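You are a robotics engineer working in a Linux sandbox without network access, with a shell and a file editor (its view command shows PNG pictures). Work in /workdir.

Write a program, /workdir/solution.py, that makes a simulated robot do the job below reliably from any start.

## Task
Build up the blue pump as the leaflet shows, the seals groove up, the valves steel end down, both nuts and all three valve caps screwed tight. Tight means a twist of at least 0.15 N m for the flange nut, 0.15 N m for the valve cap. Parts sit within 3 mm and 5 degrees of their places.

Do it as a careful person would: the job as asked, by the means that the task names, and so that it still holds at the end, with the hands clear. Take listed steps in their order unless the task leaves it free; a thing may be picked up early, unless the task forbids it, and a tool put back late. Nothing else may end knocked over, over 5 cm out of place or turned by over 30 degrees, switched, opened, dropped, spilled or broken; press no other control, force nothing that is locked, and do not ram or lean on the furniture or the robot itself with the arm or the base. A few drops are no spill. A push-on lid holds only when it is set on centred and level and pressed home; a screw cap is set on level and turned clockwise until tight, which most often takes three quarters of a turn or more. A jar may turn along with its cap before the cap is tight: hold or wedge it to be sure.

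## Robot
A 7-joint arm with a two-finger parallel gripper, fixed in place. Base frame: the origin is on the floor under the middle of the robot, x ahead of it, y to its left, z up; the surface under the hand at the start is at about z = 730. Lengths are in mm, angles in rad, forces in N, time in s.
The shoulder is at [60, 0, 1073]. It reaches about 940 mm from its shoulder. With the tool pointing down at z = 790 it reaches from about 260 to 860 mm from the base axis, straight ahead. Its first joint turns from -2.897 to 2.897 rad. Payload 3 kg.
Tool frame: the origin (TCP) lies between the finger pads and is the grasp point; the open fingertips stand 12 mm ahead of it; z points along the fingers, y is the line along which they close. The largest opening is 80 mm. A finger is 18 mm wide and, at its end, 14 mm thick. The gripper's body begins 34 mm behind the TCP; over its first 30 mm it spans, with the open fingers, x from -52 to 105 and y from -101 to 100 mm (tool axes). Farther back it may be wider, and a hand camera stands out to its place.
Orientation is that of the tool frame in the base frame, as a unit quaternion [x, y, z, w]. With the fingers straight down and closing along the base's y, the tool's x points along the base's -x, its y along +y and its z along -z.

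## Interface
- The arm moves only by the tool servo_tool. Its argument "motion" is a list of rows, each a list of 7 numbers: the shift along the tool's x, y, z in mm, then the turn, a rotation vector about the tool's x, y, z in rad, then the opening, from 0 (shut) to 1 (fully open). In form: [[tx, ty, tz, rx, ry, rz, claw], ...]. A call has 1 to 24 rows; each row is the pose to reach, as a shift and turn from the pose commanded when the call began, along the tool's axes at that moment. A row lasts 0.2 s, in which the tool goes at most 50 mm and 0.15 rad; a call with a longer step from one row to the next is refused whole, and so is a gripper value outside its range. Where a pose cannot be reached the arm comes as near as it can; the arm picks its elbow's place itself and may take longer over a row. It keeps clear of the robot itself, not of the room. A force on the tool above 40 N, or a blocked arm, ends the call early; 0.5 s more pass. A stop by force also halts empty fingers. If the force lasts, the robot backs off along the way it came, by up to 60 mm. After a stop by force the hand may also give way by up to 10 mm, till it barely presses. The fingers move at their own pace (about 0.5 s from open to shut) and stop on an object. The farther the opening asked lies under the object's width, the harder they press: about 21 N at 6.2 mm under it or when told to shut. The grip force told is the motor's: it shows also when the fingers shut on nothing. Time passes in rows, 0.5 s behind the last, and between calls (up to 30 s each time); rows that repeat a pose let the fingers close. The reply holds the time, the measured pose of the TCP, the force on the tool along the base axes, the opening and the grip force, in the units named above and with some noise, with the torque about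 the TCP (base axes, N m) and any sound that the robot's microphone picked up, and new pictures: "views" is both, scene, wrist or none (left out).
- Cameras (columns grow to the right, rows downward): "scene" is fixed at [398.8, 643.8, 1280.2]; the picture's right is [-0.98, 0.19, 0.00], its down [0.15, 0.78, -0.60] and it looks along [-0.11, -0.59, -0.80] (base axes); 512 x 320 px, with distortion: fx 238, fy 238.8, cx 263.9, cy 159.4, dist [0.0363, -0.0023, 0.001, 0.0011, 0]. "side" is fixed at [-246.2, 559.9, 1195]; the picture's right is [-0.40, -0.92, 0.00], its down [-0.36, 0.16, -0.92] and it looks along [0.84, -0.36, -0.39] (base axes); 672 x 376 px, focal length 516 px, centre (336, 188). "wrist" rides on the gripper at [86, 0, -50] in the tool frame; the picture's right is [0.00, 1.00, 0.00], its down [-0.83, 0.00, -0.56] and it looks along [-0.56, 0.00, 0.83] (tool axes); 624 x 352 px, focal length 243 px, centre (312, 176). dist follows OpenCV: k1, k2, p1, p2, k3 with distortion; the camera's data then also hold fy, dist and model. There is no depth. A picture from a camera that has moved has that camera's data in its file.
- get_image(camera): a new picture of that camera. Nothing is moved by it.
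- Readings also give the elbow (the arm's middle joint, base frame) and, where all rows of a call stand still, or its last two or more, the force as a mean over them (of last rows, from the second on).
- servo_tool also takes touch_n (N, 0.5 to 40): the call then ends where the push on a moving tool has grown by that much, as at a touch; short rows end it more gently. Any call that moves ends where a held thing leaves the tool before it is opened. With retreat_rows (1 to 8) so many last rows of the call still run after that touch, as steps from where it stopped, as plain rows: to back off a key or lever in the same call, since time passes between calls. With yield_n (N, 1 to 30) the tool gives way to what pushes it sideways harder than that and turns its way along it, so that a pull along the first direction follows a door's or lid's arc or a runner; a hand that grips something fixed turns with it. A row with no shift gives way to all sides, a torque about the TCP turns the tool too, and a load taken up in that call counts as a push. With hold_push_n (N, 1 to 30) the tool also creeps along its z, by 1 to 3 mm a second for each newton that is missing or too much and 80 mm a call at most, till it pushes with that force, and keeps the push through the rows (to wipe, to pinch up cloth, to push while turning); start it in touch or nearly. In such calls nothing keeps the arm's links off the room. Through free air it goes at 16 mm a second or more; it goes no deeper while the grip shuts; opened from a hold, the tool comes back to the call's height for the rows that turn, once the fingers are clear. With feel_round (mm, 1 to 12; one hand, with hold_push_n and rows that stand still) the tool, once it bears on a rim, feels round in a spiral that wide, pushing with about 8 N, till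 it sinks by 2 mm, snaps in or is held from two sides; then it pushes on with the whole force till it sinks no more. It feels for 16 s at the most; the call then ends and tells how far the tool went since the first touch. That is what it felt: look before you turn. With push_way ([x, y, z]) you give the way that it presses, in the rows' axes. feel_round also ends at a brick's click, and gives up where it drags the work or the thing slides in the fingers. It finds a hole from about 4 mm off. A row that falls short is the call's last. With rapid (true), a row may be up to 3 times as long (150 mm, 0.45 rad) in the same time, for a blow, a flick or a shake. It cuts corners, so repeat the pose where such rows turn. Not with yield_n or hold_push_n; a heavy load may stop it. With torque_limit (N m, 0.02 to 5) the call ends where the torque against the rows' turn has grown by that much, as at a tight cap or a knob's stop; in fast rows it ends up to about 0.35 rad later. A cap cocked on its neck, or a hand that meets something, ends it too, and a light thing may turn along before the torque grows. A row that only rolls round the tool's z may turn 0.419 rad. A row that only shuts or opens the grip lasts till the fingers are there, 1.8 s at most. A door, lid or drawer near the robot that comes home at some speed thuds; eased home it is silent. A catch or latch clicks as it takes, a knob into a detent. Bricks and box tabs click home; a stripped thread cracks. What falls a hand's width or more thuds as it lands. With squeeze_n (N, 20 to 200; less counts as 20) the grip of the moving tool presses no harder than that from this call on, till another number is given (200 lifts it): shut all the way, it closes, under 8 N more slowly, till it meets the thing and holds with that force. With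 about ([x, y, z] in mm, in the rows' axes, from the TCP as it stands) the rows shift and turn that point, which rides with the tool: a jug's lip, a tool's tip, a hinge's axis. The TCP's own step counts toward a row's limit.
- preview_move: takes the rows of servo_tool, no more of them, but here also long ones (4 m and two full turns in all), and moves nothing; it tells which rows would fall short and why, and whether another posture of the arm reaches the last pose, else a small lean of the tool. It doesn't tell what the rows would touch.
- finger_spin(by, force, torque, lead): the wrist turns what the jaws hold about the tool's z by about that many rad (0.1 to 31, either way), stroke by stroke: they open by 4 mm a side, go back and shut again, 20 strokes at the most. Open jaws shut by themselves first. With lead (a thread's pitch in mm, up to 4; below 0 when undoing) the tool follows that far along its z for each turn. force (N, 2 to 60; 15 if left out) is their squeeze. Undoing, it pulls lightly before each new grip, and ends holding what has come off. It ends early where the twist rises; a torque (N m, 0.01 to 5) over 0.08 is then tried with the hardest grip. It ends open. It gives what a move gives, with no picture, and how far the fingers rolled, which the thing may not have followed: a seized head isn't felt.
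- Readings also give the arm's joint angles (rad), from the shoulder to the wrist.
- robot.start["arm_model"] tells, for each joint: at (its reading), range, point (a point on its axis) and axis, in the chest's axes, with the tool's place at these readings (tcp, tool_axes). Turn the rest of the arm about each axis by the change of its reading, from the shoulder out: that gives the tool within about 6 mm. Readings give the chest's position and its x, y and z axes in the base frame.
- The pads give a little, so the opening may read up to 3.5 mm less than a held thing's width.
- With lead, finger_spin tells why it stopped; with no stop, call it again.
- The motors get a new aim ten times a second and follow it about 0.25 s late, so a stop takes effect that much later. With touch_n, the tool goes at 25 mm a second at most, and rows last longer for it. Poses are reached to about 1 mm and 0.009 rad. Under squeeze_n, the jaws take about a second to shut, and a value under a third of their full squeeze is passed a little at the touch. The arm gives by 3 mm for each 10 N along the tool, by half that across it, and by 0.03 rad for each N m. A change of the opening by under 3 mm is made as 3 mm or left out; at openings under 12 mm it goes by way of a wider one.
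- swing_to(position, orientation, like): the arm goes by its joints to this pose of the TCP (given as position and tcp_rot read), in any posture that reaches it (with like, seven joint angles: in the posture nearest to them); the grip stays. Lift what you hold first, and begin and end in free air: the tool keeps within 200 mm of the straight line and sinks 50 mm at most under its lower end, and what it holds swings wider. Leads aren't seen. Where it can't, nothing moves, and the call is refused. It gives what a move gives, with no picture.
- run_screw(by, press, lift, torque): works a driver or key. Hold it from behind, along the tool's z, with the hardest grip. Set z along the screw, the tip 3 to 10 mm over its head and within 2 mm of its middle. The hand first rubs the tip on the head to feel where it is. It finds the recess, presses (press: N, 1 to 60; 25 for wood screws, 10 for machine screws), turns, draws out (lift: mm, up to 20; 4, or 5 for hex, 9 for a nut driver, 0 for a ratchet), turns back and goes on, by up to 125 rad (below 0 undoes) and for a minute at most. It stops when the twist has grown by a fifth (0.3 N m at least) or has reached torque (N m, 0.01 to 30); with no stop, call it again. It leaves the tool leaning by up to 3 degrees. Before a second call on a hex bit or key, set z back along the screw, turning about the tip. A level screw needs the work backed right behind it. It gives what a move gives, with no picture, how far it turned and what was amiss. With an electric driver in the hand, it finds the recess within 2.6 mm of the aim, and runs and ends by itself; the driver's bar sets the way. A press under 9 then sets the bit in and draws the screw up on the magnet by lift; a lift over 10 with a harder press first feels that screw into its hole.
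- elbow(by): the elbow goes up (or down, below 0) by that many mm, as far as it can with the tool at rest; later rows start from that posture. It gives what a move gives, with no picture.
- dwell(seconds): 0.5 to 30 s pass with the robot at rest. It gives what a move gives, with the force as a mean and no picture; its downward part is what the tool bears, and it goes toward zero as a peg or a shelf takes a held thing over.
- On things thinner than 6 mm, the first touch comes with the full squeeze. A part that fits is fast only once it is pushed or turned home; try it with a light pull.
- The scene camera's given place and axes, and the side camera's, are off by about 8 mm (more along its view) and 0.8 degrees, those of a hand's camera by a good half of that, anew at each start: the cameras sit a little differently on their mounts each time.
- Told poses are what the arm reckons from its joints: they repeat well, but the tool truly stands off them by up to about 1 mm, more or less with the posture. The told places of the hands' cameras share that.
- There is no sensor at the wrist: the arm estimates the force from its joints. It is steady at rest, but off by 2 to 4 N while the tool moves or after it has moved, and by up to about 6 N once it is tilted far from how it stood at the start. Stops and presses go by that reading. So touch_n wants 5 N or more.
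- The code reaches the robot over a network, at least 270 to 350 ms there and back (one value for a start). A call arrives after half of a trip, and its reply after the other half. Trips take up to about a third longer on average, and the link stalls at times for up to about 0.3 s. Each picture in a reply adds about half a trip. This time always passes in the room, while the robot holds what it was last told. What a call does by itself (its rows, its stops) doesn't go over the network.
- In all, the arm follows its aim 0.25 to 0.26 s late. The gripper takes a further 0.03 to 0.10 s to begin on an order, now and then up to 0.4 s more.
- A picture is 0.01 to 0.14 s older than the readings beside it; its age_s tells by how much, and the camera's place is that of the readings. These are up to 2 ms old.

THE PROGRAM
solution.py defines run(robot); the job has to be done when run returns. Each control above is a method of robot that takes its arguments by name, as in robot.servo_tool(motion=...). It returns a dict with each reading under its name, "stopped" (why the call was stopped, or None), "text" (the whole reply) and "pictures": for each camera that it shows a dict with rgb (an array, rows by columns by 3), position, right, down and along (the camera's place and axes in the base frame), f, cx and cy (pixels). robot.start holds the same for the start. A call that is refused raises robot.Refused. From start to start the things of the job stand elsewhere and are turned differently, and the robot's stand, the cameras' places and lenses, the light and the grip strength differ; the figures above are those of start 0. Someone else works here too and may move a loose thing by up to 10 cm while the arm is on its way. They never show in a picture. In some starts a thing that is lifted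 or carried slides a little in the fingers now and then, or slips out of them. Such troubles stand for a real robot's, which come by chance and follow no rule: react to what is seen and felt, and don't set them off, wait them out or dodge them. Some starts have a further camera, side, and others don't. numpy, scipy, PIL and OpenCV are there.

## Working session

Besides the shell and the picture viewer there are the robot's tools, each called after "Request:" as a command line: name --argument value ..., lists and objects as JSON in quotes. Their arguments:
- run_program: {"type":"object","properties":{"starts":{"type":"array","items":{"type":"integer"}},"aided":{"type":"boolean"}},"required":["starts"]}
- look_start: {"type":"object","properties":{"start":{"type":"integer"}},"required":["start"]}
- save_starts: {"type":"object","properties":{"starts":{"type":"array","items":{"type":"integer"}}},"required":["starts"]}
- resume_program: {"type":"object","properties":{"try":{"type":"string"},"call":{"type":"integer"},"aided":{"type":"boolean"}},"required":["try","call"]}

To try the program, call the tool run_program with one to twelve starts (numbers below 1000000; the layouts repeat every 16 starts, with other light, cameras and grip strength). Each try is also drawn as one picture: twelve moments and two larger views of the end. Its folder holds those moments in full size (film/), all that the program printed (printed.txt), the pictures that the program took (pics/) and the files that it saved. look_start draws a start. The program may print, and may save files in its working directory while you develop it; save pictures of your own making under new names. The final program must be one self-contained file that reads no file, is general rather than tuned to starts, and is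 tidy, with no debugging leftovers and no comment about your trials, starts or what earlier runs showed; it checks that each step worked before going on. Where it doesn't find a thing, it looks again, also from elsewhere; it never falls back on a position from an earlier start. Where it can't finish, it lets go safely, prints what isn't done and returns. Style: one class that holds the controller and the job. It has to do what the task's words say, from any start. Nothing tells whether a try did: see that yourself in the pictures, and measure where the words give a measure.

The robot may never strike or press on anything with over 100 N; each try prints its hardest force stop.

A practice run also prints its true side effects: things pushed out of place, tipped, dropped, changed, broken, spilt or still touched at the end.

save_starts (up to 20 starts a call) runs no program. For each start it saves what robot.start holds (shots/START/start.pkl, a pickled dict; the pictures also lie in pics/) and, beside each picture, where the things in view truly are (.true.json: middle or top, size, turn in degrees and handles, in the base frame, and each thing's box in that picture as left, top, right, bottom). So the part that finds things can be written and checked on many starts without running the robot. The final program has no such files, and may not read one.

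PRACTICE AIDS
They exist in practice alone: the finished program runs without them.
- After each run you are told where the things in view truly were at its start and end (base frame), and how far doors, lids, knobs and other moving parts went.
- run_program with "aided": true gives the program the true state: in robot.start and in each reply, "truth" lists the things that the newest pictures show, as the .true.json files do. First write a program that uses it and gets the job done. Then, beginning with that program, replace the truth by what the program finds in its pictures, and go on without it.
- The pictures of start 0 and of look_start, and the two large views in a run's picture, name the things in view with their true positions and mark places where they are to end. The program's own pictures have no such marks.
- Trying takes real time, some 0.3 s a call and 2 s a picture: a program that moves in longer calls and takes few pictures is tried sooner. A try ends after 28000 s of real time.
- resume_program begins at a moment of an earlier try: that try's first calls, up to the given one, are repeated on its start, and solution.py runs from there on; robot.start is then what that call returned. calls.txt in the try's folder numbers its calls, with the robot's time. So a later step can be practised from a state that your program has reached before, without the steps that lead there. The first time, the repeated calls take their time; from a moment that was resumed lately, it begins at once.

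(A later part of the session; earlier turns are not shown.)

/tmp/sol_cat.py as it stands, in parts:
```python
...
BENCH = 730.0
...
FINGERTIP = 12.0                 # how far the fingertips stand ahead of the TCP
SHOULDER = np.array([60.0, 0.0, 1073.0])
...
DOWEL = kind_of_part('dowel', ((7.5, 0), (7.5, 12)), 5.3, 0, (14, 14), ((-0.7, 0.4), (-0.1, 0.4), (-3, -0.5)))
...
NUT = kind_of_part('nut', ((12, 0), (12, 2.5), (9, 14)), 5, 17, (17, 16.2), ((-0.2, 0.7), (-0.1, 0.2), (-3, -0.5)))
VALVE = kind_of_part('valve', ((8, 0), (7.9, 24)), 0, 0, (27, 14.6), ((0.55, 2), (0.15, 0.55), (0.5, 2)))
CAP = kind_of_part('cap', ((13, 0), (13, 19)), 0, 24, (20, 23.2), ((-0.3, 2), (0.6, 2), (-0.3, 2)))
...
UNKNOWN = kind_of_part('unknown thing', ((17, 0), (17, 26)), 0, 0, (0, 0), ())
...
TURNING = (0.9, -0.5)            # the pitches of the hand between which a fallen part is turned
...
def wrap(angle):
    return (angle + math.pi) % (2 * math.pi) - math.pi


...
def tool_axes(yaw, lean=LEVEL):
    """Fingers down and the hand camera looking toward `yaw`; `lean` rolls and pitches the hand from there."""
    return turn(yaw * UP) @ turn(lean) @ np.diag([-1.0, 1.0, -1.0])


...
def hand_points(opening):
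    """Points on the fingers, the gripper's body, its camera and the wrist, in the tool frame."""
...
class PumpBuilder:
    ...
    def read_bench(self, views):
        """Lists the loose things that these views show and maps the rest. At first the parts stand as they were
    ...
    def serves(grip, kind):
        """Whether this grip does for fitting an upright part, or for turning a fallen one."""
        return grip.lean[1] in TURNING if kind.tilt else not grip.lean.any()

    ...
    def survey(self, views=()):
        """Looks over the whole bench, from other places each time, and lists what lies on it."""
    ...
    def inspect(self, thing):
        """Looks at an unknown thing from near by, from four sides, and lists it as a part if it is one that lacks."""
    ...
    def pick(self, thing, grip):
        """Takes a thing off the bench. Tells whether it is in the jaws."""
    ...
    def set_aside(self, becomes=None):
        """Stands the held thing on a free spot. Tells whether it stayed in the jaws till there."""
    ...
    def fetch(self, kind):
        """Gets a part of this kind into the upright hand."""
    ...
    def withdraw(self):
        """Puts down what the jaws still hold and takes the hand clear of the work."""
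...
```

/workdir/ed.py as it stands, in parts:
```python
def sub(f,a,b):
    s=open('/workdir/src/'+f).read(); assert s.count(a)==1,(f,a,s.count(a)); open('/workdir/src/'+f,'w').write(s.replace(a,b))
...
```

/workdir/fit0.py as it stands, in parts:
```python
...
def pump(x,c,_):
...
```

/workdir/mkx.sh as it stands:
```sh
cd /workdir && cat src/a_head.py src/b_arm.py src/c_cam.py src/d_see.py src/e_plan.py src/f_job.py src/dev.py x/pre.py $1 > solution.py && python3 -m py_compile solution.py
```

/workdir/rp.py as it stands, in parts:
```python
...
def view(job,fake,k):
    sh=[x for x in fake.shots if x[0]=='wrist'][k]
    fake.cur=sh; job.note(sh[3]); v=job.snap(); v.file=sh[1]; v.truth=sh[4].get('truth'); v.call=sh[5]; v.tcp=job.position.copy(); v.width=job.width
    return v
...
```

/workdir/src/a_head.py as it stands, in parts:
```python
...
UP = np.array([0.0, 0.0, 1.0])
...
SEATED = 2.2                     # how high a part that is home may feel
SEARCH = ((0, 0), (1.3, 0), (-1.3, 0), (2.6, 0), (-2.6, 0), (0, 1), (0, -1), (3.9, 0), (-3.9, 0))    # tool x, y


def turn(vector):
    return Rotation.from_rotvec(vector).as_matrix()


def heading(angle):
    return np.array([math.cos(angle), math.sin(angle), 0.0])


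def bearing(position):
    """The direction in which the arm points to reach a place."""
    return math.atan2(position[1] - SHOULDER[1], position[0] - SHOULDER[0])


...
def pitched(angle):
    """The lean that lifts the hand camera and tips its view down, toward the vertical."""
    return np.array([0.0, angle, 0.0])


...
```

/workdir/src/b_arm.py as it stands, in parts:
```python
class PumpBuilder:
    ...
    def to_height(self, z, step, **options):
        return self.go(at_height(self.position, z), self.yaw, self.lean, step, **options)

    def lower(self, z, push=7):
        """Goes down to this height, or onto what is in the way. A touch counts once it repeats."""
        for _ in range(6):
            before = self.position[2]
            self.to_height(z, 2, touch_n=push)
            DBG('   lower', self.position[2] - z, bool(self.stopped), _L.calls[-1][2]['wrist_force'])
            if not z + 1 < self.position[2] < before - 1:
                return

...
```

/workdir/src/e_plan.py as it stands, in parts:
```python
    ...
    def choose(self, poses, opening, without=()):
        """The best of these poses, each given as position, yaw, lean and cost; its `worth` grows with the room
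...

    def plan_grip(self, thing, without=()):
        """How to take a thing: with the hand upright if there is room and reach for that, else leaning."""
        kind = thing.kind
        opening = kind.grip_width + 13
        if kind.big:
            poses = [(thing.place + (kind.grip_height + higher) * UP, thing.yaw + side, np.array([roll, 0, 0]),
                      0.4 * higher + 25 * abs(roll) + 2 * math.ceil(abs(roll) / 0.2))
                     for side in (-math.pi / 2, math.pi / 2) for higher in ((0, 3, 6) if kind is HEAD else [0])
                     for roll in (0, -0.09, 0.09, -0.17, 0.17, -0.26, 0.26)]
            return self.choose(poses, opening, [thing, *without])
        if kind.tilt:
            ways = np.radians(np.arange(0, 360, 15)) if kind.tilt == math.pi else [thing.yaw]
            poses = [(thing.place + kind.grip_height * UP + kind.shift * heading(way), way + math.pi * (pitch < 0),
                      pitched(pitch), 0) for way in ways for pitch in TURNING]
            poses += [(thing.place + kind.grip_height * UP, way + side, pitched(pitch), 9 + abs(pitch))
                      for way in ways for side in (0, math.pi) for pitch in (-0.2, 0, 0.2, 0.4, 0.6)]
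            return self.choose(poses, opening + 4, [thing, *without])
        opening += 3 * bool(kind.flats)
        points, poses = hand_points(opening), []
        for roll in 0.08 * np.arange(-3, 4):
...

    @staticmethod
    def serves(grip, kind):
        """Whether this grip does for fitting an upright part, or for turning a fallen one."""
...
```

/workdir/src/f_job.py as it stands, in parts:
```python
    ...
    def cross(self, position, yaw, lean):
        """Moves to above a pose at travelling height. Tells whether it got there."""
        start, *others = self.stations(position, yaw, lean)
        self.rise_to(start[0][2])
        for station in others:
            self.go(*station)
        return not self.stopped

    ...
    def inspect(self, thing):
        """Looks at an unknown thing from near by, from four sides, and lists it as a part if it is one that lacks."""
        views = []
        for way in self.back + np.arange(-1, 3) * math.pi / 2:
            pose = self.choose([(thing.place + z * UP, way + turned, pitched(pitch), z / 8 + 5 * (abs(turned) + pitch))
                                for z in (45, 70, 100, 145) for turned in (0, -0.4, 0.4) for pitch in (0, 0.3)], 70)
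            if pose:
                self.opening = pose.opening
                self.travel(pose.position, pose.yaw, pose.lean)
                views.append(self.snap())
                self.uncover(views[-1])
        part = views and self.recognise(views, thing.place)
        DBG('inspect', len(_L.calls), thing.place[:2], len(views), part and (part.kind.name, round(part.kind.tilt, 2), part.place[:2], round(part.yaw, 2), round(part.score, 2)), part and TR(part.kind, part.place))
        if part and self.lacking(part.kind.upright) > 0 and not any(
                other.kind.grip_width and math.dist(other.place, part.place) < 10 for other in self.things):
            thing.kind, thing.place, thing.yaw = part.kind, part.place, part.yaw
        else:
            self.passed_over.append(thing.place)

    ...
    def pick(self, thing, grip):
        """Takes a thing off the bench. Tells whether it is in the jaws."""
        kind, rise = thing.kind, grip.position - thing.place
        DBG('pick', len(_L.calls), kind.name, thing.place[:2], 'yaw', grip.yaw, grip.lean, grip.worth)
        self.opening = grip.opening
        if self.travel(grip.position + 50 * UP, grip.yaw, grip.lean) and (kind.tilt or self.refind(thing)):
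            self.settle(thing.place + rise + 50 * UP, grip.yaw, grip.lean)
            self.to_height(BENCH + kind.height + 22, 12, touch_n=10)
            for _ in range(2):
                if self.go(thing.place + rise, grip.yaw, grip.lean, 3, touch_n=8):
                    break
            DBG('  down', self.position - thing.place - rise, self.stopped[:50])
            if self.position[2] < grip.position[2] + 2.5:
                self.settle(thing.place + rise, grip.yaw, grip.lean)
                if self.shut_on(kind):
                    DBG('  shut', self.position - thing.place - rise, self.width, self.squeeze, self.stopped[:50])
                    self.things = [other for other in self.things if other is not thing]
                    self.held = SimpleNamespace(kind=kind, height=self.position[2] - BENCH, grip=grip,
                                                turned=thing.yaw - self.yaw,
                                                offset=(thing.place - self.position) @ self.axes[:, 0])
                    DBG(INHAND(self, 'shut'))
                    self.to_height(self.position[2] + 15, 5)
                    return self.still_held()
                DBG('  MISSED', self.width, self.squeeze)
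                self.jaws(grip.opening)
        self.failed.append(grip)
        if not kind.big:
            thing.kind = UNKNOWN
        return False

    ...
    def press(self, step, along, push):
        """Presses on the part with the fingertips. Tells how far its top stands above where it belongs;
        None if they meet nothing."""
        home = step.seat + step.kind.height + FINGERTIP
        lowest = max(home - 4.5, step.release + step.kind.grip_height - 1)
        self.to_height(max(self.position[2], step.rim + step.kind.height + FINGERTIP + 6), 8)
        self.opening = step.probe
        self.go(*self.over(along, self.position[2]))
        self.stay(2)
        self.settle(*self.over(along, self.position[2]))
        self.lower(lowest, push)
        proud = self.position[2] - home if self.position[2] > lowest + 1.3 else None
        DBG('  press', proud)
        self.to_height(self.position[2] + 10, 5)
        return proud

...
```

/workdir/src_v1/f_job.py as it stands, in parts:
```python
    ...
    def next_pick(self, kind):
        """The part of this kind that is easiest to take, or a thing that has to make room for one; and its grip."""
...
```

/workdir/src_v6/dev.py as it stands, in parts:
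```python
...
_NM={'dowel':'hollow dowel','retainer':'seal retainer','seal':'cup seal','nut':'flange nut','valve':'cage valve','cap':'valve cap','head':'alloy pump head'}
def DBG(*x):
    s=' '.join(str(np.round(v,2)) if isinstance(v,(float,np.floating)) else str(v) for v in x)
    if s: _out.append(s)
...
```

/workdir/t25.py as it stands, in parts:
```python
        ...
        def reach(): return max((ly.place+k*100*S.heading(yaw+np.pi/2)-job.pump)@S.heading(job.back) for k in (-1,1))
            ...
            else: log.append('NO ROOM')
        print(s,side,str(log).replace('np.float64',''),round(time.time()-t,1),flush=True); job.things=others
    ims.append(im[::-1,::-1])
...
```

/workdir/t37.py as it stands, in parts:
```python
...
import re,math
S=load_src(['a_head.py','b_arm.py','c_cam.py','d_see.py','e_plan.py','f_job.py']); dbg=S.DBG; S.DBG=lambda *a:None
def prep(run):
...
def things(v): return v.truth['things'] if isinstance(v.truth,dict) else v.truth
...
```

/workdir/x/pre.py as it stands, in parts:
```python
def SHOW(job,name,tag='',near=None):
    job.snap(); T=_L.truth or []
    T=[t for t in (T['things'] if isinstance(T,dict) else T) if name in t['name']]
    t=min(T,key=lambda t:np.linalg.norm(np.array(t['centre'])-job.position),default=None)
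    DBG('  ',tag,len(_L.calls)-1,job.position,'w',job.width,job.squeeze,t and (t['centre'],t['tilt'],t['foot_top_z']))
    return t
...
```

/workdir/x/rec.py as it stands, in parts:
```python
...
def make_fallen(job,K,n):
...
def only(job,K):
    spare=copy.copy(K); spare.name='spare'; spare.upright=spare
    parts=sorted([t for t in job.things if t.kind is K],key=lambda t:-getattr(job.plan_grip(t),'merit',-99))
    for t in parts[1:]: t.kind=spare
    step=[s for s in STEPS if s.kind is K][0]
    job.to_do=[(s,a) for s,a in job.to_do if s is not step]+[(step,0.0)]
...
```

```bash
cd /workdir && cat > t49.py <<'E'
import glob,re
for run in sorted(glob.glob('runs/05[0-9]_*')):
    try: L=open(run+'/out.txt').read().split('\n')
    except: continue
    kind=None; seq=[]; n=0
    for l in L:
        if l.startswith('pick'): kind=l.split()[2]
        m=re.match(r'  RIM (\(.*\)) ([\d.]+)',l)
        if m: seq.append(float(m[2])); continue
        if seq and (l.startswith(('FAILED','pick','  seen','  set','  press'))):
            print(run[5:],kind,' '.join('%.1f'%(z-857) for z in seq),'|',l[:24]); seq=[]
E
python3 t49.py
```

```text
050_start62 retainer -37.6 -37.4 |   seen 0.62
050_start69 nut -1.9 -1.9 1.1 0.8 2.8 -2.0 0.7 3.1 2.9 | FAILED nut -92.0 483
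050_start73 valve -20.3 |   press -0.1
050_start73 valve -20.2 |   press -0.2
050_start76 retainer -38.5 |   seen 0.65
050_start76 nut -1.8 -1.6 |   set 852.0
050_start76 nut -1.9 -0.4 |   set 851.7
050_start77 dowel -2.0 |   seen 0.5
050_start77 nut -1.3 0.3 |   set 852.3
052_start100 dowel -1.4 -1.8 -1.7 -0.3 -1.4 |   seen 0.48
052_start100 nut -2.0 -1.7 |   set 852.2
052_start103 dowel -2.0 -1.9 |   seen 0.49
052_start103 dowel -2.2 -1.9 |   seen 0.46
052_start103 retainer -37.5 -38.3 |   seen 0.43
052_start103 retainer -37.4 |   seen 0.59
052_start110 dowel -1.9 -2.1 |   seen 0.52
052_start110 dowel -2.0 |   seen 0.51
052_start110 nut -2.4 -1.9 |   set 851.8
052_start111 dowel -2.3 |   seen 0.49
052_start111 nut -2.7 |   set 851.5
052_start112 nut -1.9 -1.7 |   set 852.1
057_start100 dowel -2.0 -1.5 -1.7 -0.3 -1.5 |   seen 0.44
057_start102 nut -1.5 1.7 -1.1 2.4 4.0 -1.5 -1.4 3.2 3.7 | FAILED nut 92.0 550
057_start103 nut -2.1 |   set 852.2
057_start103 nut -2.6 0.6 0.5 1.7 1.8 -2.3 1.3 2.7 2.5 | FAILED nut 92.0 693
057_start110 dowel -1.8 -2.0 -2.1 -0.3 |   seen 0.45
057_start112 nut -1.6 -1.4 |   set 852.3
057_start113 nut -1.6 |   set 852.3
057_start36 nut -3.5 -0.9 |   set 853.3
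057_start61 nut -2.5 -2.1 |   set 851.7
058_start118 nut -2.2 -2.1 -2.1 0.0 -1.2 |   set 852.4
058_start119 dowel -2.0 -1.5 -1.8 -0.3 -2.8 |   seen 0.52
058_start119 nut -0.9 -0.4 -2.5 -0.4 |   set 851.7
058_start120 nut -2.5 -1.6 |   set 852.0
058_start121 nut -2.0 -0.3 |   set 851.6
058_start123 dowel -1.6 -1.4 |   seen 0.45
058_start123 retainer -37.1 -37.1 |   seen 0.43
058_start126 dowel -1.9 |   seen 0.46
058_start127 dowel -1.7 -1.0 -1.7 -0.3 -1.3 -1.9 -0.6 -0.1 0.0 | FAILED dowel -92.0 162
058_start127 dowel -1.9 -1.2 -1.6 -0.2 -1.5 |   seen 0.51
058_start127 retainer -37.2 |   seen 0.6
058_start127 nut -2.3 -1.9 -2.4 -0.2 -1.2 |   set 851.9
```

```bash
cd /workdir && cp -r src src_v7 && python3 - <<'E'
from ed import *
sub('a_head.py',"""SEARCH = ((0, 0), (1.3, 0), (-1.3, 0), (2.6, 0), (-2.6, 0), (0, 1), (0, -1), (3.9, 0), (-3.9, 0))    # tool x, y
""","""SEARCH = ((0, 0), (-1.2, 0), (1.2, 0), (0, 1), (0, -1), (-1.2, 1), (1.2, 1), (-1.2, -1), (1.2, -1),
          (-2.5, 0), (2.5, 0), (-3.8, 0), (3.8, 0))    # where a part is tried, along the tool's x and y
""")
sub('f_job.py',"""            pose = self.choose([(thing.place + z * UP, way + turned, pitched(pitch), z / 8 + 5 * (abs(turned) + pitch))
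                                for z in (45, 70, 100, 145) for turned in (0, -0.4, 0.4) for pitch in (0, 0.3)], 70)
""","""            pose = self.viewpoint(thing.place, way)
""")
sub('e_plan.py',"""    def plan_grip(self""",'''    def viewpoint(self, place, way):
        """A pose from which the hand camera sees this place from near by, looking about this way. The hand leans
        away from the robot where that takes it within reach."""
        outward = np.cross(-UP, heading(bearing(place)))
        return self.choose([(place + z * turn(tip * outward) @ UP, way + turned,
                             pitched(pitch) + tip * outward @ turn((way + turned) * UP),
                             z / 8 + 5 * (abs(turned) + pitch) + 20 * tip)
                            for z in (45, 70, 100, 145) for turned in (0, -0.4, 0.4) for pitch in (0, 0.3)
                            for tip in (0, 0.25, 0.5)], 70)

    def plan_grip(self''')
sub('b_arm.py','''    def lower(self, z, push=7):''','''    def lower(self, z, push=7, step=2):''')
sub('b_arm.py','''            self.to_height(z, 2, touch_n=push)''','''            self.to_height(z, step, touch_n=push)''')
sub('f_job.py','''        self.lower(lowest, push)
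''','''        self.lower(home + 4, push)
        self.lower(lowest, push, 1)
''')
E
cat t37.py | head -30; grep -n "lowest" src/f_job.py
```

```text
from rp import *
import re,math
S=load_src(['a_head.py','b_arm.py','c_cam.py','d_see.py','e_plan.py','f_job.py']); dbg=S.DBG; S.DBG=lambda *a:None
def prep(run):
    L=open(run+'/out.txt').read().split('\n')
    c=[l for l in L if l.startswith('calib')][-1]; A=[np.array(x.split(),float) for x in re.findall(r'\[(.*?)\]',c)]
    f=Fake(run); S._L=f; job=S.PumpBuilder(f)
    W=[x for x in f.shots if x[0]=='wrist']
    V=[view(job,f,k) for k in range(15)]
    job.mount=A[1].copy(); pose,share=job.fit(V[1:],S.pump_edges,A[0],[5,5,0,0,0,0.02],(9,6,4,3,2,2,2),S.MOUNT_SLACK); job.set_pump(pose)
    job.learn_mat(V[1:7]); job.bench=job.grid(job.pump,350,440,2.0); job.fixed=np.zeros(job.bench.shape,np.float32)
    return job,f,W,V
def things(v): return v.truth['things'] if isinstance(v.truth,dict) else v.truth
if __name__=='__main__':
  ims=[]
  for run,a,b in (('runs/046_start18',101,140),('runs/046_start21',110,150)):
    job,f,W,V=prep(run)
    ks=[k for k,x in enumerate(W) if a<=x[5]<=b][:13]
    vs=[view(job,f,k) for k in ks]
    for v in vs: job.uncover(v)
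    t=[t for v in vs for t in things(v) if 'head' in t['name']][-1]
    p0=[*t['centre'][:2],730,0,0,math.radians(t['yaw']+90)]
    for r0,b0,r1,b1 in ((20,16.4,12.5,7.8),(19.6,16.8,12.1,8.2),(19.3,17,11.8,8.4),(20,17,12.5,8.4)):
        e=lambda eye:np.vstack([S.arc((0,y,49),r,24) for y in S.PLUNGERS for r in (r0,b0)]+[S.arc((0,y,49),r,16) for y in S.STUDS for r in (r1,b1)])
        print(r0,b0,job.fit(vs,e,p0,[5,5,3,0,0,.06],(4,3,2)),job.fit(vs,e,p0,[5,5,0,0,0,.06],(4,3,2))[1])
    def flipped_pattern(across,along):
        boss,ear=[np.min([np.hypot(across,along-at) for at in places],0) for places in (S.PLUNGERS,S.STUDS)]
        rings,beside=[z/z.sum() for z in ((abs(boss-18.2)<1.8)|(abs(ear-10.2)<2),(abs(abs(boss-18.2)-4.5)<1.5)&(abs(across)>8)|(ear<6.5))]
        return rings-beside
    light,_=job.merged(vs,lambda v:np.clip(v.tone[...,0],-0.5,1.5),job.bench,779)
400:        lowest = max(home - 4.5, step.release + step.kind.grip_height - 1)
407:        self.lower(lowest, push, 1)
408:        proud = self.position[2] - home if self.position[2] > lowest + 1.3 else None
```

```bash
cd /workdir && python3 - <<'E'
from ed import *
sub('f_job.py','''        self.lower(home + 4, push)
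''','''        self.lower(lowest + 8, push)
''')
E
cat > t50.py <<'E'
"""at the start places of all parts: views for inspect, and grips if the part had fallen there"""
from t37 import *
from multiprocessing import Pool
cv2.setNumThreads(1)
def one(run):
    job,f,W,V=prep(run); vs=V[1:7]+[view(job,f,k) for k in range(15,27)]
    job.read_bench(vs); out=[]
    order=[s.kind for s in S.STEPS]
    while job.to_do:
        step,along=job.to_do[0]
        thing,grip=job.next_pick(step.kind)
        if thing.kind is not step.kind: thing=[t for t in job.things if t.kind is step.kind][0]
        job.things=[t for t in job.things if t is not thing]
        if not thing.kind.big:
            u=S.SimpleNamespace(kind=S.UNKNOWN,place=thing.place,yaw=0); job.things.append(u)
            n=sum(bool(job.viewpoint(thing.place,w)) for w in job.back+np.arange(-1,3)*math.pi/2); job.things.pop()
            res=''
            for kind in [k for k in S.FALLEN if k.upright is thing.kind]:
                for yaw in (np.arange(8)*math.pi/4 if kind.tilt<3 else [0]):
                    t=S.SimpleNamespace(kind=kind,place=thing.place,yaw=yaw); job.things.append(t)
                    g=job.plan_grip(t)
                    if g: res+='+' if job.serves(g,kind) else 'o'
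                    else:
                        others=[o for o in job.things if o is not t and o.kind.grip_width and math.dist(o.place,t.place)<170]
                        res+='m' if any(job.plan_grip(t,[o]) for o in others) else '-'
                    job.things.pop()
            if n<3 or '-' in res:
                d=thing.place-job.pump
                out.append(f"[{thing.kind.name[:3]} r{math.dist(thing.place[:2],(60,0)):.0f} at {d@S.heading(job.back):.0f},{d@S.heading(job.back+math.pi/2):.0f} v{n} {res}]")
        job.head_on|=step.kind is S.HEAD; job.to_do.pop(0)
    return f"{int(run.split('start')[1])%16} "+' '.join(out)
if __name__=='__main__':
    R={}
    for run in sorted(glob.glob('runs/05*')):
        if os.path.exists(run+'/log.pkl') and run[5:8] not in('053','054','055','056'): R[int(run.split('start')[1])%16]=run
    with Pool(2) as p:
        for l in p.imap(one,[R[k] for k in sorted(R)]): print(l,flush=True)
E
time python3 t50.py
```

```text
0 [dow r768 at 151,-24 v4 -o---o--] [ret r492 at -119,37 v4 moo-moo-] [ret r614 at -6,276 v4 --oo--+o] [ret r745 at 136,33 v4 -o---o--] [sea r482 at -121,115 v4 -oo+-ooo+] [sea r704 at 101,162 v4 -ooo-ooo+] [sea r580 at -23,157 v4 o--++--o+] [nut r753 at 99,-146 v4 om-oom-o+] [val r546 at -111,-109 v4 ooo-o+o++] [val r741 at 104,-95 v4 o---o---o] [cap r752 at 35,-272 v4 o-oo+-oo+]
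1 [dow r411 at -124,76 v4 mm-omm-o] [ret r630 at 90,149 v4 oo+-ooo-] [ret r441 at -104,164 v4 +-++o-oo] [sea r590 at 23,264 v4 -ooo-+o++] [sea r699 at 117,321 v4 o-o-o-o-+] [nut r754 at 180,-172 v4 ooo-o+o-+] [nut r645 at 110,60 v4 mo-omo-oo] [val r643 at 66,-158 v4 o-ooo-+++] [val r666 at 110,-96 v4 oo-ooo-oo] [cap r605 at 14,-185 v4 -ooo-++++] [cap r643 at 105,8 v4 o---o---o]
2 [dow r468 at -140,189 v4 o+o-ooo-] [dow r753 at 150,151 v4 -++o-ooo] [ret r712 at 93,-40 v4 ---o---o] [ret r845 at 238,208 v4 --------] [ret r681 at 76,51 v4 ---o---o] [sea r439 at -205,301 v4 oo-oo+-o+] [sea r690 at 88,127 v4 o+-ooo-o+] [nut r696 at -56,-319 v3 -o---o--+] [nut r747 at 139,17 v4 ---------] [val r653 at -35,-211 v4 ooo++oo-+] [val r738 at 73,-186 v4 -ooom+oo+] [cap r738 at 28,-270 v4 oo+-ooo-+] [cap r734 at 99,-105 v4 --o---o-o]
3 [dow r661 at 92,-70 v4 +o--oo--] [dow r639 at 81,-2 v4 -+---o--] [ret r614 at 54,175 v4 -+o+-ooo] [ret r660 at 107,68 v4 +oo-ooo-] [sea r544 at -14,152 v4 o--++--o+] [nut r697 at 141,-1 v4 ooo-ooo-o] [val r527 at -82,-159 v4 -ooo-o+++] [val r671 at 75,-158 v4 +o-ooo-++] [cap r489 at -89,-79 v4 -oo--o+-+] [cap r611 at -69,-296 v4 ---+---o+]multiprocessing.pool.RemoteTraceback: 
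"""
Traceback (most recent call last):
  File "/workdir/t50.py", line 12, in one
    if thing.kind is not step.kind: thing=[t for t in job.things if t.kind is step.kind][0]
       ^^^^^^^^^^
AttributeError: 'NoneType' object has no attribute 'kind'
"""

The above exception was the direct cause of the following exception:

Traceback (most recent call last):
  File "/workdir/t50.py", line 37, in <module>
    for l in p.imap(one,[R[k] for k in sorted(R)]): print(l,flush=True)
             ~~~~~~^^^^^^^^^^^^^^^^^^^^^^^^^^^^^^^
AttributeError: 'NoneType' object has no attribute 'kind'

real	0m25.897s
user	0m49.836s
sys	0m0.944s
```

```bash
cd /workdir && grep -h "^inspect" runs/04[5-9]*/out.txt runs/05*/out.txt | grep "('" | sed -E "s/.*\('([a-z]+)', (np.float64\()?([0-9.]+).*/\1 \3/" | sort | uniq -c; for r in runs/05[0278]*; do grep -H "^inspect" $r/out.txt | grep "('" | sed -E "s/runs.//; s/.out.txt//; s/array//; s/np.float64//g" | cut -c1-130; done
```

```text
      9 cap 0.0
      6 cap 1.57
      7 cap 3.14
     10 dowel 0.0
      6 dowel 1.57
     32 nut 0.0
      9 nut 1.88
      9 nut 3.14
     18 retainer 0.0
      3 retainer 1.57
     10 seal 0.0
      6 seal 1.57
      4 seal 3.14
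     14 valve 0.0
      5 valve 1.57
      4 valve 3.14
050_start54:inspect 188 [ 334.34 -295.24] 4 ('retainer', 0.0, ([ 334.33, -294.91]), (0.0), (0.79)) None
050_start56:inspect 193 [108.16 494.77] 3 ('retainer', 0.0, ([108.  , 495.14]), (0.0), (0.74)) None
050_start56:inspect 619 [278.44 516.16] 4 ('seal', 0.0, ([278.19, 516.08]), (0.0), (0.79)) None
050_start56:inspect 741 [518.89 286.73] 4 ('nut', 3.14, ([518.69, 284.03]), (0.0), (0.85)) None
050_start56:inspect 810 [280.68 365.96] 4 ('nut', 3.14, ([279.46, 367.22]), (0.0), (0.83)) None
050_start56:inspect 886 [297.74 312.25] 4 ('nut', 3.14, ([294.56, 314.56]), (0.0), (0.8)) None
050_start56:inspect 948 [283.51 365.97] 4 ('nut', 3.14, ([282.67, 365.84]), (0.0), (0.75)) None
050_start56:inspect 1012 [283.51 365.97] 4 ('nut', 3.14, ([281.4 , 366.87]), (0.0), (0.8)) None
050_start56:inspect 1074 [278.52 371.33] 4 ('nut', 3.14, ([277.14, 368.4 ]), (0.0), (0.73)) None
050_start56:inspect 1141 [248.13 381.46] 4 ('nut', 1.88, ([247.13, 381.18]), (2.99), (0.42)) None
050_start56:inspect 1209 [316.93 317.09] 4 ('nut', 0.0, ([316.94, 317.04]), (0.01), (0.68)) None
050_start58:inspect 163 [ 324.3  -137.42] 4 ('retainer', 0.0, ([ 323.37, -138.37]), (0.0), (0.76)) None
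050_start69:inspect 154 [545.98  23.63] 4 ('retainer', 0.0, ([545.97,  23.82]), (0.0), (0.66)) None
050_start73:inspect 176 [160.6  440.59] 4 ('retainer', 0.0, ([161.87, 441.92]), (0.0), (0.69)) None
050_start73:inspect 666 [519.77 354.14] 3 ('valve', 0.0, ([520.26, 355.15]), (0.0), (0.64)) None
050_start77:inspect 169 [318.61 363.5 ] 4 ('dowel', 0.0, ([318. , 363.6]), (0.0), (0.52)) None
050_start77:inspect 320 [295.03 345.52] 4 ('retainer', 0.0, ([294.06, 345.05]), (0.0), (0.76)) None
050_start77:inspect 1065 [492.48 500.96] 4 ('cap', 0.0, ([493.16, 499.78]), (-0.0), (0.69)) None
052_start102:inspect 495 [ 348.89 -642.31] 4 ('nut', 0.0, ([ 348.84, -642.67]), (-0.01), (0.77)) None
052_start103:inspect 188 [328.23 119.74] 4 ('retainer', 0.0, ([327.89, 119.72]), (0.0), (0.7)) None
052_start103:inspect 424 [ 595.83 -131.63] 4 ('seal', 0.0, ([ 595.01, -131.63]), (0.0), (0.72)) None
052_start103:inspect 478 [ 595.64 -131.55] 4 ('seal', 0.0, ([ 595.41, -131.57]), (0.0), (0.74)) None
052_start103:inspect 617 [ 674.18 -284.64] 4 ('seal', 3.14, ([ 673.32, -285.39]), (0.0), (0.62)) None
052_start105:inspect 222 [ 41.11 772.42] 2 ('retainer', 1.57, ([ 40.77, 760.35]), (3.13), (0.5)) None
052_start105:inspect 315 [235.39 725.05] 4 ('retainer', 0.0, ([235.55, 724.3 ]), (0.0), (0.77)) None
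052_start110:inspect 201 [414.51 302.11] 4 ('retainer', 0.0, ([413.98, 302.28]), (0.0), (0.67)) None
052_start110:inspect 276 [343.75 213.73] 4 ('retainer', 0.0, ([343.96, 212.86]), (0.0), (0.74)) None
052_start110:inspect 389 [635.45 125.93] 4 ('retainer', 0.0, ([635.37, 126.01]), (0.0), (0.75)) None
052_start110:inspect 903 [704.5 156.1] 4 ('valve', 1.57, ([703.47, 155.82]), (4.16), (0.55)) None
052_start110:inspect 972 [423.46 207.65] 4 ('valve', 0.0, ([423.53, 207.52]), (0.0), (0.58)) None
052_start112:inspect 335 [430.5  306.61] 4 ('seal', 0.0, ([430.12, 306.05]), (0.0), (0.76)) None
052_start112:inspect 388 [429.37 306.66] 4 ('seal', 0.0, ([429.27, 306.51]), (0.0), (0.78)) None
052_start114:inspect 725 [ 246.74 -393.37] 4 ('cap', 0.0, ([ 247.44, -394.57]), (-0.0), (0.65)) None
057_start102:inspect 814 [ 188.49 -624.05] 1 ('cap', 3.14, ([ 190.27, -621.15]), (0.0), (0.66)) None
057_start102:inspect 942 [ 322.93 -373.79] 4 ('cap', 1.57, ([ 323.85, -372.92]), (4.0), (0.53)) None
057_start102:inspect 1008 [ 326.99 -372.37] 4 ('cap', 0.0, ([ 326.  , -372.36]), (0.87), (0.68)) None
057_start103:inspect 180 [355.64 188.18] 4 ('retainer', 0.0, ([355.48, 188.24]), (0.0), (0.7)) None
057_start103:inspect 354 [598.27 229.87] 4 ('seal', 0.0, ([598.02, 229.92]), (0.0), (0.78)) None
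057_start103:inspect 532 [ 541.66 -337.78] 2 ('nut', 0.0, ([ 541.01, -338.11]), (0.33), (0.74)) None
057_start105:inspect 194 [357.84 654.14] 4 ('retainer', 0.0, ([357.92, 655.09]), (0.0), (0.78)) None
057_start105:inspect 774 [532.52 521.44] 3 ('cap', 3.14, ([532.52, 521.22]), (0.0), (0.67)) None
057_start105:inspect 887 [416.31 425.69] 3 ('cap', 3.14, ([415.57, 425.73]), (0.0), (0.67)) None
057_start105:inspect 949 [326.9  400.37] 4 ('cap', 1.57, ([327.67, 399.63]), (3.15), (0.58)) None
057_start105:inspect 1115 [317.97 422.59] 4 ('cap', 0.0, ([317.76, 422.73]), (0.87), (0.73)) None
057_start110:inspect 643 [634.69  45.68] 3 ('valve', 0.0, ([635.57,  45.41]), (0.0), (0.59)) None
057_start112:inspect 402 [770.45 248.56] 4 ('nut', 0.0, ([770.26, 247.51]), (0.17), (0.76)) None
057_start112:inspect 562 [749.53 304.25] 4 ('nut', 0.0, ([749.44, 303.14]), (0.69), (0.74)) None
057_start112:inspect 744 [548.2  251.09] 4 ('valve', 1.57, ([546.19, 251.04]), (4.03), (0.58)) None
057_start112:inspect 874 [510.69 235.75] 4 ('valve', 0.0, ([509.66, 234.5 ]), (0.0), (0.6)) None
057_start56:inspect 129 [377.31 600.06] 4 ('dowel', 0.0, ([377.5 , 600.24]), (0.0), (0.67)) None
057_start56:inspect 279 [311.99 556.5 ] 4 ('retainer', 0.0, ([312.16, 556.76]), (0.0), (0.72)) None
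058_start116:inspect 81 [769.24 302.52] 4 ('nut', 0.0, ([768.82, 303.26]), (-0.01), (0.73)) None
058_start117:inspect 303 [ 675.73 -175.91] 4 ('seal', 0.0, ([ 675.66, -176.21]), (0.0), (0.74)) None
058_start120:inspect 106 [321.27 660.74] 4 ('dowel', 0.0, ([321.21, 659.82]), (0.0), (0.72)) None
058_start121:inspect 362 [223.06 684.04] 4 ('seal', 0.0, ([223.03, 684.26]), (0.0), (0.72)) None
058_start122:inspect 204 [ 612.32 -358.7 ] 4 ('retainer', 0.0, ([ 612.34, -358.66]), (0.0), (0.74)) None
058_start123:inspect 147 [449.11 499.63] 4 ('dowel', 0.0, ([449.41, 500.04]), (0.0), (0.62)) None
```

```bash
cd /workdir && python3 - <<'E'
import re
p='src/e_plan.py'; s=open(p).read()
a=s.index("        if kind.tilt:\n            ways = np.radians(np.arange(0, 360, 15))")
b=s.index("    @staticmethod\n    def serves")
new='''        poses, top = [], kind.height
        if kind.tilt:
            opening += 4
            ways = np.radians(np.arange(0, 360, 15)) if kind.tilt == math.pi else [thing.yaw]
            poses = [(thing.place + kind.grip_height * UP + kind.shift * heading(way), way + math.pi * (pitch < 0),
                      pitched(pitch), 0) for way in ways for pitch in TURNING]
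            yaws = [(way, 9) for way in ways]
            if kind.tilt < math.pi:
                top = kind.middle + 1.5
                yaws = [(thing.yaw + side + skew, 9 + 20 * abs(skew))
                        for side in (0, math.pi) for skew in 0.15 * np.arange(-4, 5)]
        else:
            opening += 3 * bool(kind.flats)
            yaws = [(thing.yaw + turned, 2 * abs(wrap(6 * turned)) * bool(kind.flats))
                    for turned in np.radians(np.arange(0, 360, 5))]
        points = hand_points(opening)
        for roll in 0.08 * np.arange(-3, 4):
            for pitch in 0.1 * np.arange(-4, 8):
                lean = np.array([roll, pitch, 0])
                lowest = max(kind.grip_height, 1.5 - (points @ tool_axes(0, lean)[2]).min())
                for height in (lowest, lowest + 3):
                    overlap = top - height + FINGERTIP * math.cos(pitch) - abs(roll) * kind.grip_width / 2
                    cost = 4 * lean.any() + 6 * abs(pitch) + 25 * abs(roll) + (height - lowest) + max(0, 5 - overlap)
                    if overlap > 2.5:
                        poses += [(thing.place + height * UP, yaw, lean, cost + more) for yaw, more in yaws]
        return self.choose(poses, opening, [thing, *without])

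'''
open(p,'w').write(s[:a]+new+s[b:])
E
sed -i 's/        if thing.kind is not step.kind: thing=\[t for t in job.things if t.kind is step.kind\]\[0\]/        if not thing or thing.kind is not step.kind: thing=([t for t in job.things if t.kind is step.kind]+[None])[0]\n        if not thing: job.to_do.pop(0); continue/' t50.py; time python3 t50.py
```

```text
0 [dow r768 at 151,-24 v4 ooo-ooo-] [ret r745 at 136,33 v4 ooo-ooo-]
1 [nut r645 at 110,60 v4 oo-ooo-oo] [cap r643 at 105,8 v4 oo-ooo-oo]
2 [ret r845 at 238,208 v4 -ooo-ooo] [ret r681 at 76,51 v4 o-ooo-oo] [nut r696 at -56,-319 v3 ooo-ooo-+] [nut r747 at 139,17 v4 o-ooo-ooo]
3 [dow r639 at 81,-2 v4 o+o-ooo-] [cap r611 at -69,-296 v4 o-o+o-oo+]
4 [cap r653 at 97,-41 v4 ooo-ooo-o]
5 
6 [ret r731 at 126,2 v4 o-ooo-oo] [cap r785 at 102,-282 v4 ooo-ooo-o]
7 [dow r624 at 161,-112 v4 oo-ooo-o] [nut r605 at 156,-55 v4 oo-ooo-oo] [val r526 at 84,-13 v4 o--oo--oo]
8 [dow r673 at 115,62 v4 ooo-ooo-] [sea r688 at 135,-14 v4 ooo-ooo-o] [nut r681 at 126,-77 v4 ooo-ooo-o]
9 [ret r526 at -68,38 v4 -moo-moo]
10 [nut r824 at 199,-289 v4 --o---o-o]
11 [cap r574 at -96,-321 v2 o-o+o-oo+]
12 [dow r571 at 31,281 v4 +-ooo-o+] [ret r431 at -82,-14 v4 ooo-ooo-] [sea r592 at 87,26 v4 ooo-ooo-o] [nut r722 at 114,-299 v4 o-ooo-ooo] [nut r646 at 134,-33 v4 ooo-ooo-o] [cap r549 at -117,-313 v3 o-o+o-oo+]
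13 [dow r445 at -64,51 v4 --------] [nut r487 at -95,-290 v3 o-++o-oo+]
14 [dow r660 at 96,8 v4 ooo-ooo-] [nut r843 at 187,-276 v4 oo--oo--o] [cap r613 at -7,-151 v4 o-ooo-+++]
15 [dow r544 at -70,-32 v4 mmm-mmm-] [ret r696 at 91,34 v4 ooo-ooo-]
real	2m13.898s
user	4m10.462s
sys	0m3.401s
```

```bash
cd /workdir && python3 - <<'E'
from ed import *
sub('f_job.py',"""                    self.held = SimpleNamespace(kind=kind, height=self.position[2] - BENCH, grip=grip,
                                                turned=thing.yaw - self.yaw,
""","""                    turned = thing.yaw - self.yaw
                    if kind.tilt:    # the jaws square a fallen part up
                        turned = math.pi * round(turned / math.pi)
                    self.held = SimpleNamespace(kind=kind, height=self.position[2] - BENCH, grip=grip, turned=turned,
""")
E
ls -t x | head -20; cat mkx.sh; cat src/dev.py; cat x/$(ls -t x | head -1)
```

```text
str2.py
str.py
post.py
rec.py
turn.py
topple.py
seal4.py
seal3.py
seal2.py
seal.py
pre.py
a.py
cd /workdir && cat src/a_head.py src/b_arm.py src/c_cam.py src/d_see.py src/e_plan.py src/f_job.py src/dev.py x/pre.py $1 > solution.py && python3 -m py_compile solution.py


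# ---- development logging ----
import pickle as _pk, time as _tm
np.set_printoptions(precision=2,suppress=True,linewidth=200)
_out=[]
_NM={'dowel':'hollow dowel','retainer':'seal retainer','seal':'cup seal','nut':'flange nut','valve':'cage valve','cap':'valve cap','head':'alloy pump head'}
def DBG(*x):
    s=' '.join(str(np.round(v,2)) if isinstance(v,(float,np.floating)) else str(v) for v in x)
    if s: _out.append(s)
def _true(kind,near):
    T=_L.truth or []
    T=[t for t in (T['things'] if isinstance(T,dict) else T) if t['name']==_NM.get(kind.name)]
    return min(T,key=lambda t:np.linalg.norm(np.array(t['centre'])-near),default=None)
def TR(kind,near):
    t=_true(kind,near)
    return t and f"true {t['centre']} yaw {t['yaw']} tilt {t['tilt']} z {t['foot_top_z']}"
def INHAND(job,tag,site=None):
    if not _L.aided: return f'  inhand {tag} w {job.width} f {job.squeeze}'
    v=job.snap(); t=_true(job.held.kind,job.position); s=''
    if t: s=f"tool {(np.array(t['centre'])-job.position)@job.axes} tilt {t['tilt']} yaw {t['yaw']}"
    if site is not None:
        if job.head_on: pose,share=job.fit([v],head_edges,[*job.pump[:2],PLATE,0,0,job.back],[3,3,0,0,0,.01],(4,3,2,2))
        else: pose,share=job.fit([v],pump_edges,[*job.pump,0,0,job.back],[3,3,0,0,0,.01],(4,3,2,2))
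        s+=f" refit {(pose[:3]-job.pump)[:2]} {np.degrees(pose[5]-job.back):.2f} {share:.2f}"
    return f'  inhand {tag} #{len(_L.calls)-1} w {job.width} f {job.squeeze} {s}'
def THINGS(job):
    s='things '+' '.join(f'{t.kind.name[:3]}({t.place[0]:.0f},{t.place[1]:.0f})'+(f'{t.score:.1f}' if getattr(t,'score',2)<1.6 else '') for t in job.things)
    return s
def FITTED(job,kind,along):
    if not _L.aided: return ''
    job.snap(); site=job.on_bench(0,along,820)
    return f'FITTED {kind.name} {along} site {site[:2]} {TR(kind,site)} t {_L.calls[-2][2].get("time_s")}'
class _Log:
    def __init__(s,robot):
        s._r=robot; s.start=robot.start; s.Refused=robot.Refused; s.calls=[('start',{},robot.start)]
        s.truth=robot.start.get('truth'); s.aided=s.truth is not None; s.odd=set()
    def __getattr__(s,name):
        f=getattr(s._r,name)
        def g(**kw):
            try: r=f(**kw)
            except s.Refused as e:
                s.calls.append((name,kw,{'refused':str(e)})); DBG('REFUSED',name,e); raise
            s.calls.append((name,kw,s._strip(r)))
            if name=='get_image':
                s.truth=r.get('truth'); T=s.truth or []
                for t in (T['things'] if isinstance(T,dict) else T):
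                    k=(t['name'],*t['centre'],t['tilt'])
                    if t['tilt']>12 and k not in s.odd: s.odd.add(k); DBG('  !! tilted',len(s.calls)-1,k)
            st=r.get('stopped') or ''
            if 'limit' in st or 'left the' in st or 'block' in st: DBG('  !!',len(s.calls)-1,r['position'],r['gripper_width'],st[:70])
            if 'out of reach' in r.get('text',''): DBG('  !! reach',len(s.calls)-1,r['position'],r['joint angles'])
            for l in r.get('text','').split('\n'):
                if l.startswith('sound') or 'heard' in l: DBG('  !! sound',len(s.calls)-1,l[:100])
            return r
        return g
    def _strip(s,r):
        r=dict(r)
        if r.get('pictures'): r['pictures']={c:{k:v for k,v in p.items() if k!='rgb'} for c,p in r['pictures'].items()}
        return r
    def save(s):
        s.calls[0]=('start',{},s._strip(s.start))
        _pk.dump(s.calls,open('log.pkl','wb')); open('out.txt','w').write('\n'.join(_out)+'\n')
_run=run
def run(robot):
    global _L
    _L=_Log(robot); _out.clear(); t=_tm.time()
    try: _run(_L)
    finally: DBG('wall',_tm.time()-t,'cpu',_tm.process_time()); _L.save()
def _run(robot):
    job=PumpBuilder(robot)
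    job.pump=np.array([496.,-68.84,730]); job.back=0.0
    job.bench=job.grid(job.pump,350,440,2.0); job.fixed=np.zeros(job.bench.shape,np.float32)
    job.opening=26; job.held=SimpleNamespace(kind=SEAL,height=14)
    def J(tag): r=_L.calls[-1][2]; DBG(tag,np.array(r['joint angles']),r['elbow'],r['position'],r['time_s'],r.get('stopped'),job.width,job.squeeze)
    way=bearing(job.pump); q=Rotation.from_matrix(tool_axes(way + 0.79)).as_quat().tolist()
    def S(out,z,like):
        try: job.note(robot.swing_to(position=at_height(SHOULDER+out*heading(way),z).tolist(),like=[float(v) for v in like],orientation=q)); J(f'OK {out} {z} {np.array(like)}')
        except robot.Refused: DBG('no',out,z,np.array(like))
    job.cross(at_height(SHOULDER+515*heading(way),1000),way+0.79,LEVEL); J('start')
    for out,z,j2 in ((560,1000,.12),(515,950,.1),(515,1050,-.06),(480,1000,-.1)):
        if abs(job.joints[2])>0.9: S(out,z,[way,j2,0,2.3,0,.88,-.79])
    for k in range(4):
        if abs(job.joints[2])>0.9:
            j=np.array(job.joints); d=np.clip(j[2],-1.2,1.2); j[0]+=d; j[2]-=d
            S(515+(30,-30)[k%2],1000,j)
    S(440,1000,[way,-.2,0,2.5,0,.85,-.79])
```

```bash
cd /workdir && cat x/pre.py x/turn.py x/topple.py x/rec.py | cut -c1-220 | head -120
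```

```text
def SHOW(job,name,tag='',near=None):
    job.snap(); T=_L.truth or []
    T=[t for t in (T['things'] if isinstance(T,dict) else T) if name in t['name']]
    t=min(T,key=lambda t:np.linalg.norm(np.array(t['centre'])-job.position),default=None)
    DBG('  ',tag,len(_L.calls)-1,job.position,'w',job.width,job.squeeze,t and (t['centre'],t['tilt'],t['foot_top_z']))
    return t
def BEGIN(job):
    views = job.find_pump()[1:7]
    job.learn_mat(views)
    job.bench = job.grid(job.pump, 350, 440, 2.0)
    job.fixed = np.zeros(job.bench.shape, np.float32)
    job.survey(views)
def _run(robot):
    job=PumpBuilder(robot); BEGIN(job); DEV(job)
import copy
def DEV(job):
    for K in (VALVE,NUT,CAP,DOWEL,SEAL):
        side,*rest=[k for k in FALLEN if k.upright is K]
        start=fallen(K,(180,K.grip_width+(4 if K is NUT else 0)))[0]; start.then=side
        flip=copy.copy(side); flip.tilt=math.pi-side.tilt+1e-9; flip.then=rest[0] if rest else K
        job.to_do=[(s,a) for s in STEPS for a in s.places if s.kind is K]
        thing=max([t for t in job.things if t.kind is K],key=lambda t:getattr(job.plan_grip(SimpleNamespace(kind=start,place=t.place,yaw=0)),'merit',-99))
        for n,kind in enumerate([start,flip,*rest,side] if rest else [start,side]):
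            thing.kind=kind
            for _ in range(3):
                grip=job.plan_grip(thing)
                if not grip or not job.pick(thing,grip): DBG('NOGRIP',grip); break
                if job.serves(grip,kind): job.turn_over(); break
                job.set_aside(); thing=job.things[-1]
            if job.held or not grip or any(t is thing for t in job.things): break
            thing=job.things[-1]
            job.to_height(800,10)
            t=SHOW(job,_NM[K.name],'turned')
            DBG('TURN',K.name,n,'pitch',grip.lean[1],'->',t and t['tilt'],t and np.array(t['centre'][:2])-thing.place[:2])
            if not t or math.dist(t['centre'][:2],thing.place[:2])>70: break
            thing.place=at_height(t['centre'],BENCH); a=len(_L.calls)
            job.close_views(thing.place)
            T=_true(K,thing.place) or t; thing.place=at_height(T['centre'],BENCH)
            DBG('DATA',K.name,a,len(_L.calls),T['tilt'],thing.yaw+math.pi*(n==0),*T['centre'],T['yaw'])
            want=(90,180 if rest else 0,90,0)[n]
            if abs(t['tilt']-want)>30: break
def DEV(job):
    rng=np.random.default_rng(int(job.pump[0]))
    job.to_do=job.to_do[:]
    for k in range(3):
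        job.fetch(HEAD)
        if k==0:
            job.opening=0; job.stay(5,squeeze_n=80); DBG('SQ80',job.width,job.squeeze); job.stay(5,squeeze_n=200); DBG('SQ200',job.width,job.squeeze)
        DBG('GOT',k,len(_L.calls),INHAND(job,'got'))
        if k==2: break
        job.to_height(885,20)
        job.go(job.position,job.yaw,np.array([rng.choice([-1,1])*rng.uniform(0.3,0.55),0,0]))
        job.jaws(80); job.held=None
        job.to_height(930,20); job.go(job.position,job.yaw)
        SHOW(job,'head','dropped')
        job.survey()
    job.set_aside()
import copy
def make_fallen(job,K,n):
    side,*rest=[k for k in FALLEN if k.upright is K]
    start=fallen(K,(180,K.grip_width+(4 if K is NUT else 0)))[0]; start.then=side
    flip=copy.copy(side); flip.tilt=math.pi-side.tilt+1e-9; flip.then=rest[0] if rest else K
    for _ in range(3):
        job.fetch(K)
        if job.set_aside(start): break
    thing=job.things[-1]; thing.kind=start
    if K is NUT: thing.yaw=0
    for m in range(n):
        for _ in range(3):
            kind=thing.kind; grip=job.plan_grip(thing)
            if not grip or not job.pick(thing,grip): DBG('NOGRIP',grip); return
            if job.serves(grip,kind): job.turn_over(); break
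            job.set_aside(); thing=job.things[-1]
        thing=job.things[-1]; job.to_height(800,10)
        t=SHOW(job,_NM[K.name],'made'); DBG('MADE',K.name,m,t and t['tilt'],t and np.array(t['centre'][:2])-thing.place[:2])
        if not t or abs(t['tilt']-90)>30 or m==n-1: break
        thing.place=at_height(t['centre'],BENCH); thing.kind=flip
    thing.kind=UNKNOWN
def only(job,K):
    spare=copy.copy(K); spare.name='spare'; spare.upright=spare
    parts=sorted([t for t in job.things if t.kind is K],key=lambda t:-getattr(job.plan_grip(t),'merit',-99))
    for t in parts[1:]: t.kind=spare
    step=[s for s in STEPS if s.kind is K][0]
    job.to_do=[(s,a) for s,a in job.to_do if s is not step]+[(step,0.0)]
def DEV(job):
    n=int(abs(job.pump[0])+abs(job.pump[1]))
    plan={0:[(SEAL,2),(NUT,2),(DOWEL,1)],1:[(SEAL,2),(VALVE,2),(RETAINER,1)],2:[(CAP,2),(VALVE,1),(NUT,1)],3:[(HEAD,2),(CAP,1)]}
    which=min(WHICH,key=lambda w:math.dist(w[:2],job.pump[:2]))[2]
    for K,n in plan[which]:
        try:
            if K is HEAD:
                job.fetch(HEAD); job.stand_up(); job.survey()
                t=SHOW(job,'head','made'); lying=[t for t in job.things if t.kind is LYING_HEAD]
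                if lying and job.pick(lying[0],job.plan_grip(lying[0])):
                    job.held.turned+=math.pi; job.stand_up()
            else:
                only(job,K); make_fallen(job,K,n)
            DBG('RECOVER',K.name,len(_L.calls))
            job.survey(); job.fetch(K)
            t=SHOW(job,_NM[K.name],'got'); DBG('GOT',K.name,t and t['tilt'],len(_L.calls))
            job.set_aside()
        except RuntimeError as e:
            DBG('GAVE UP',e)
            if job.held: job.withdraw()
            job.to_do=[(s,a) for s,a in job.to_do if s.kind is not K]
WHICH=[(594,-68,0),(505,336,1),(320,544,2),(470,300,3),(595,-169,3),(400,370,2)]
```

```bash
cd /workdir && sed -n '1,/^def DEV/p' x/rec.py | head -n -1 > x/skew.py && cat >> x/skew.py <<'E'
def DEV(job):
    far=max([t for t in job.things if t.kind is NUT],key=lambda t:math.dist(t.place[:2],SHOULDER[:2]))
    far.kind=UNKNOWN; far.place=far.place+[2,-2,0]; job.inspect(far); DBG('FAR',far.kind.name,far.place)
    plan=[(VALVE,0.6,0.0),(CAP,-0.45,0.08)] if job.pump[1]<0 else [(DOWEL,0.6,0.08),(NUT,-0.45,0.0),(VALVE,0.3,0.16)]
    for K,skew,roll in plan:
        try:
            only(job,K); make_fallen(job,K,1)
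            DBG('RECOVER',K.name,len(_L.calls))
            job.survey()
            thing=next((t for t in job.things if t.kind.name==K.name),None)
            if thing and 0<thing.kind.tilt<3:
                lean=np.array([roll,0,0]); op=thing.kind.grip_width+17
                h=max(16.3,1.5-(hand_points(op)@tool_axes(0,lean)[2]).min())
                grip=job.choose([(thing.place+h*UP,thing.yaw+side+skew,lean,0) for side in (0,math.pi)],op,[thing])
                if grip:
                    ok=job.pick(thing,grip); t=SHOW(job,_NM[K.name],'skewed'); DBG('SKEW',K.name,skew,roll,ok,job.width)
                    if ok: job.set_aside(); DBG('ASIDE',job.things[-1].place,job.things[-1].yaw); SHOW(job,_NM[K.name],'aside')
                    else: job.survey()
            job.fetch(K)
            t=SHOW(job,_NM[K.name],'got'); DBG('GOT',K.name,t and t['tilt'],len(_L.calls))
            job.set_aside()
        except RuntimeError as e:
            DBG('GAVE UP',e)
            if job.held: job.withdraw()
            job.to_do=[(s,a) for s,a in job.to_do if s.kind is not K]
E
sh mkx.sh x/skew.py
```

```text
(no output)
```

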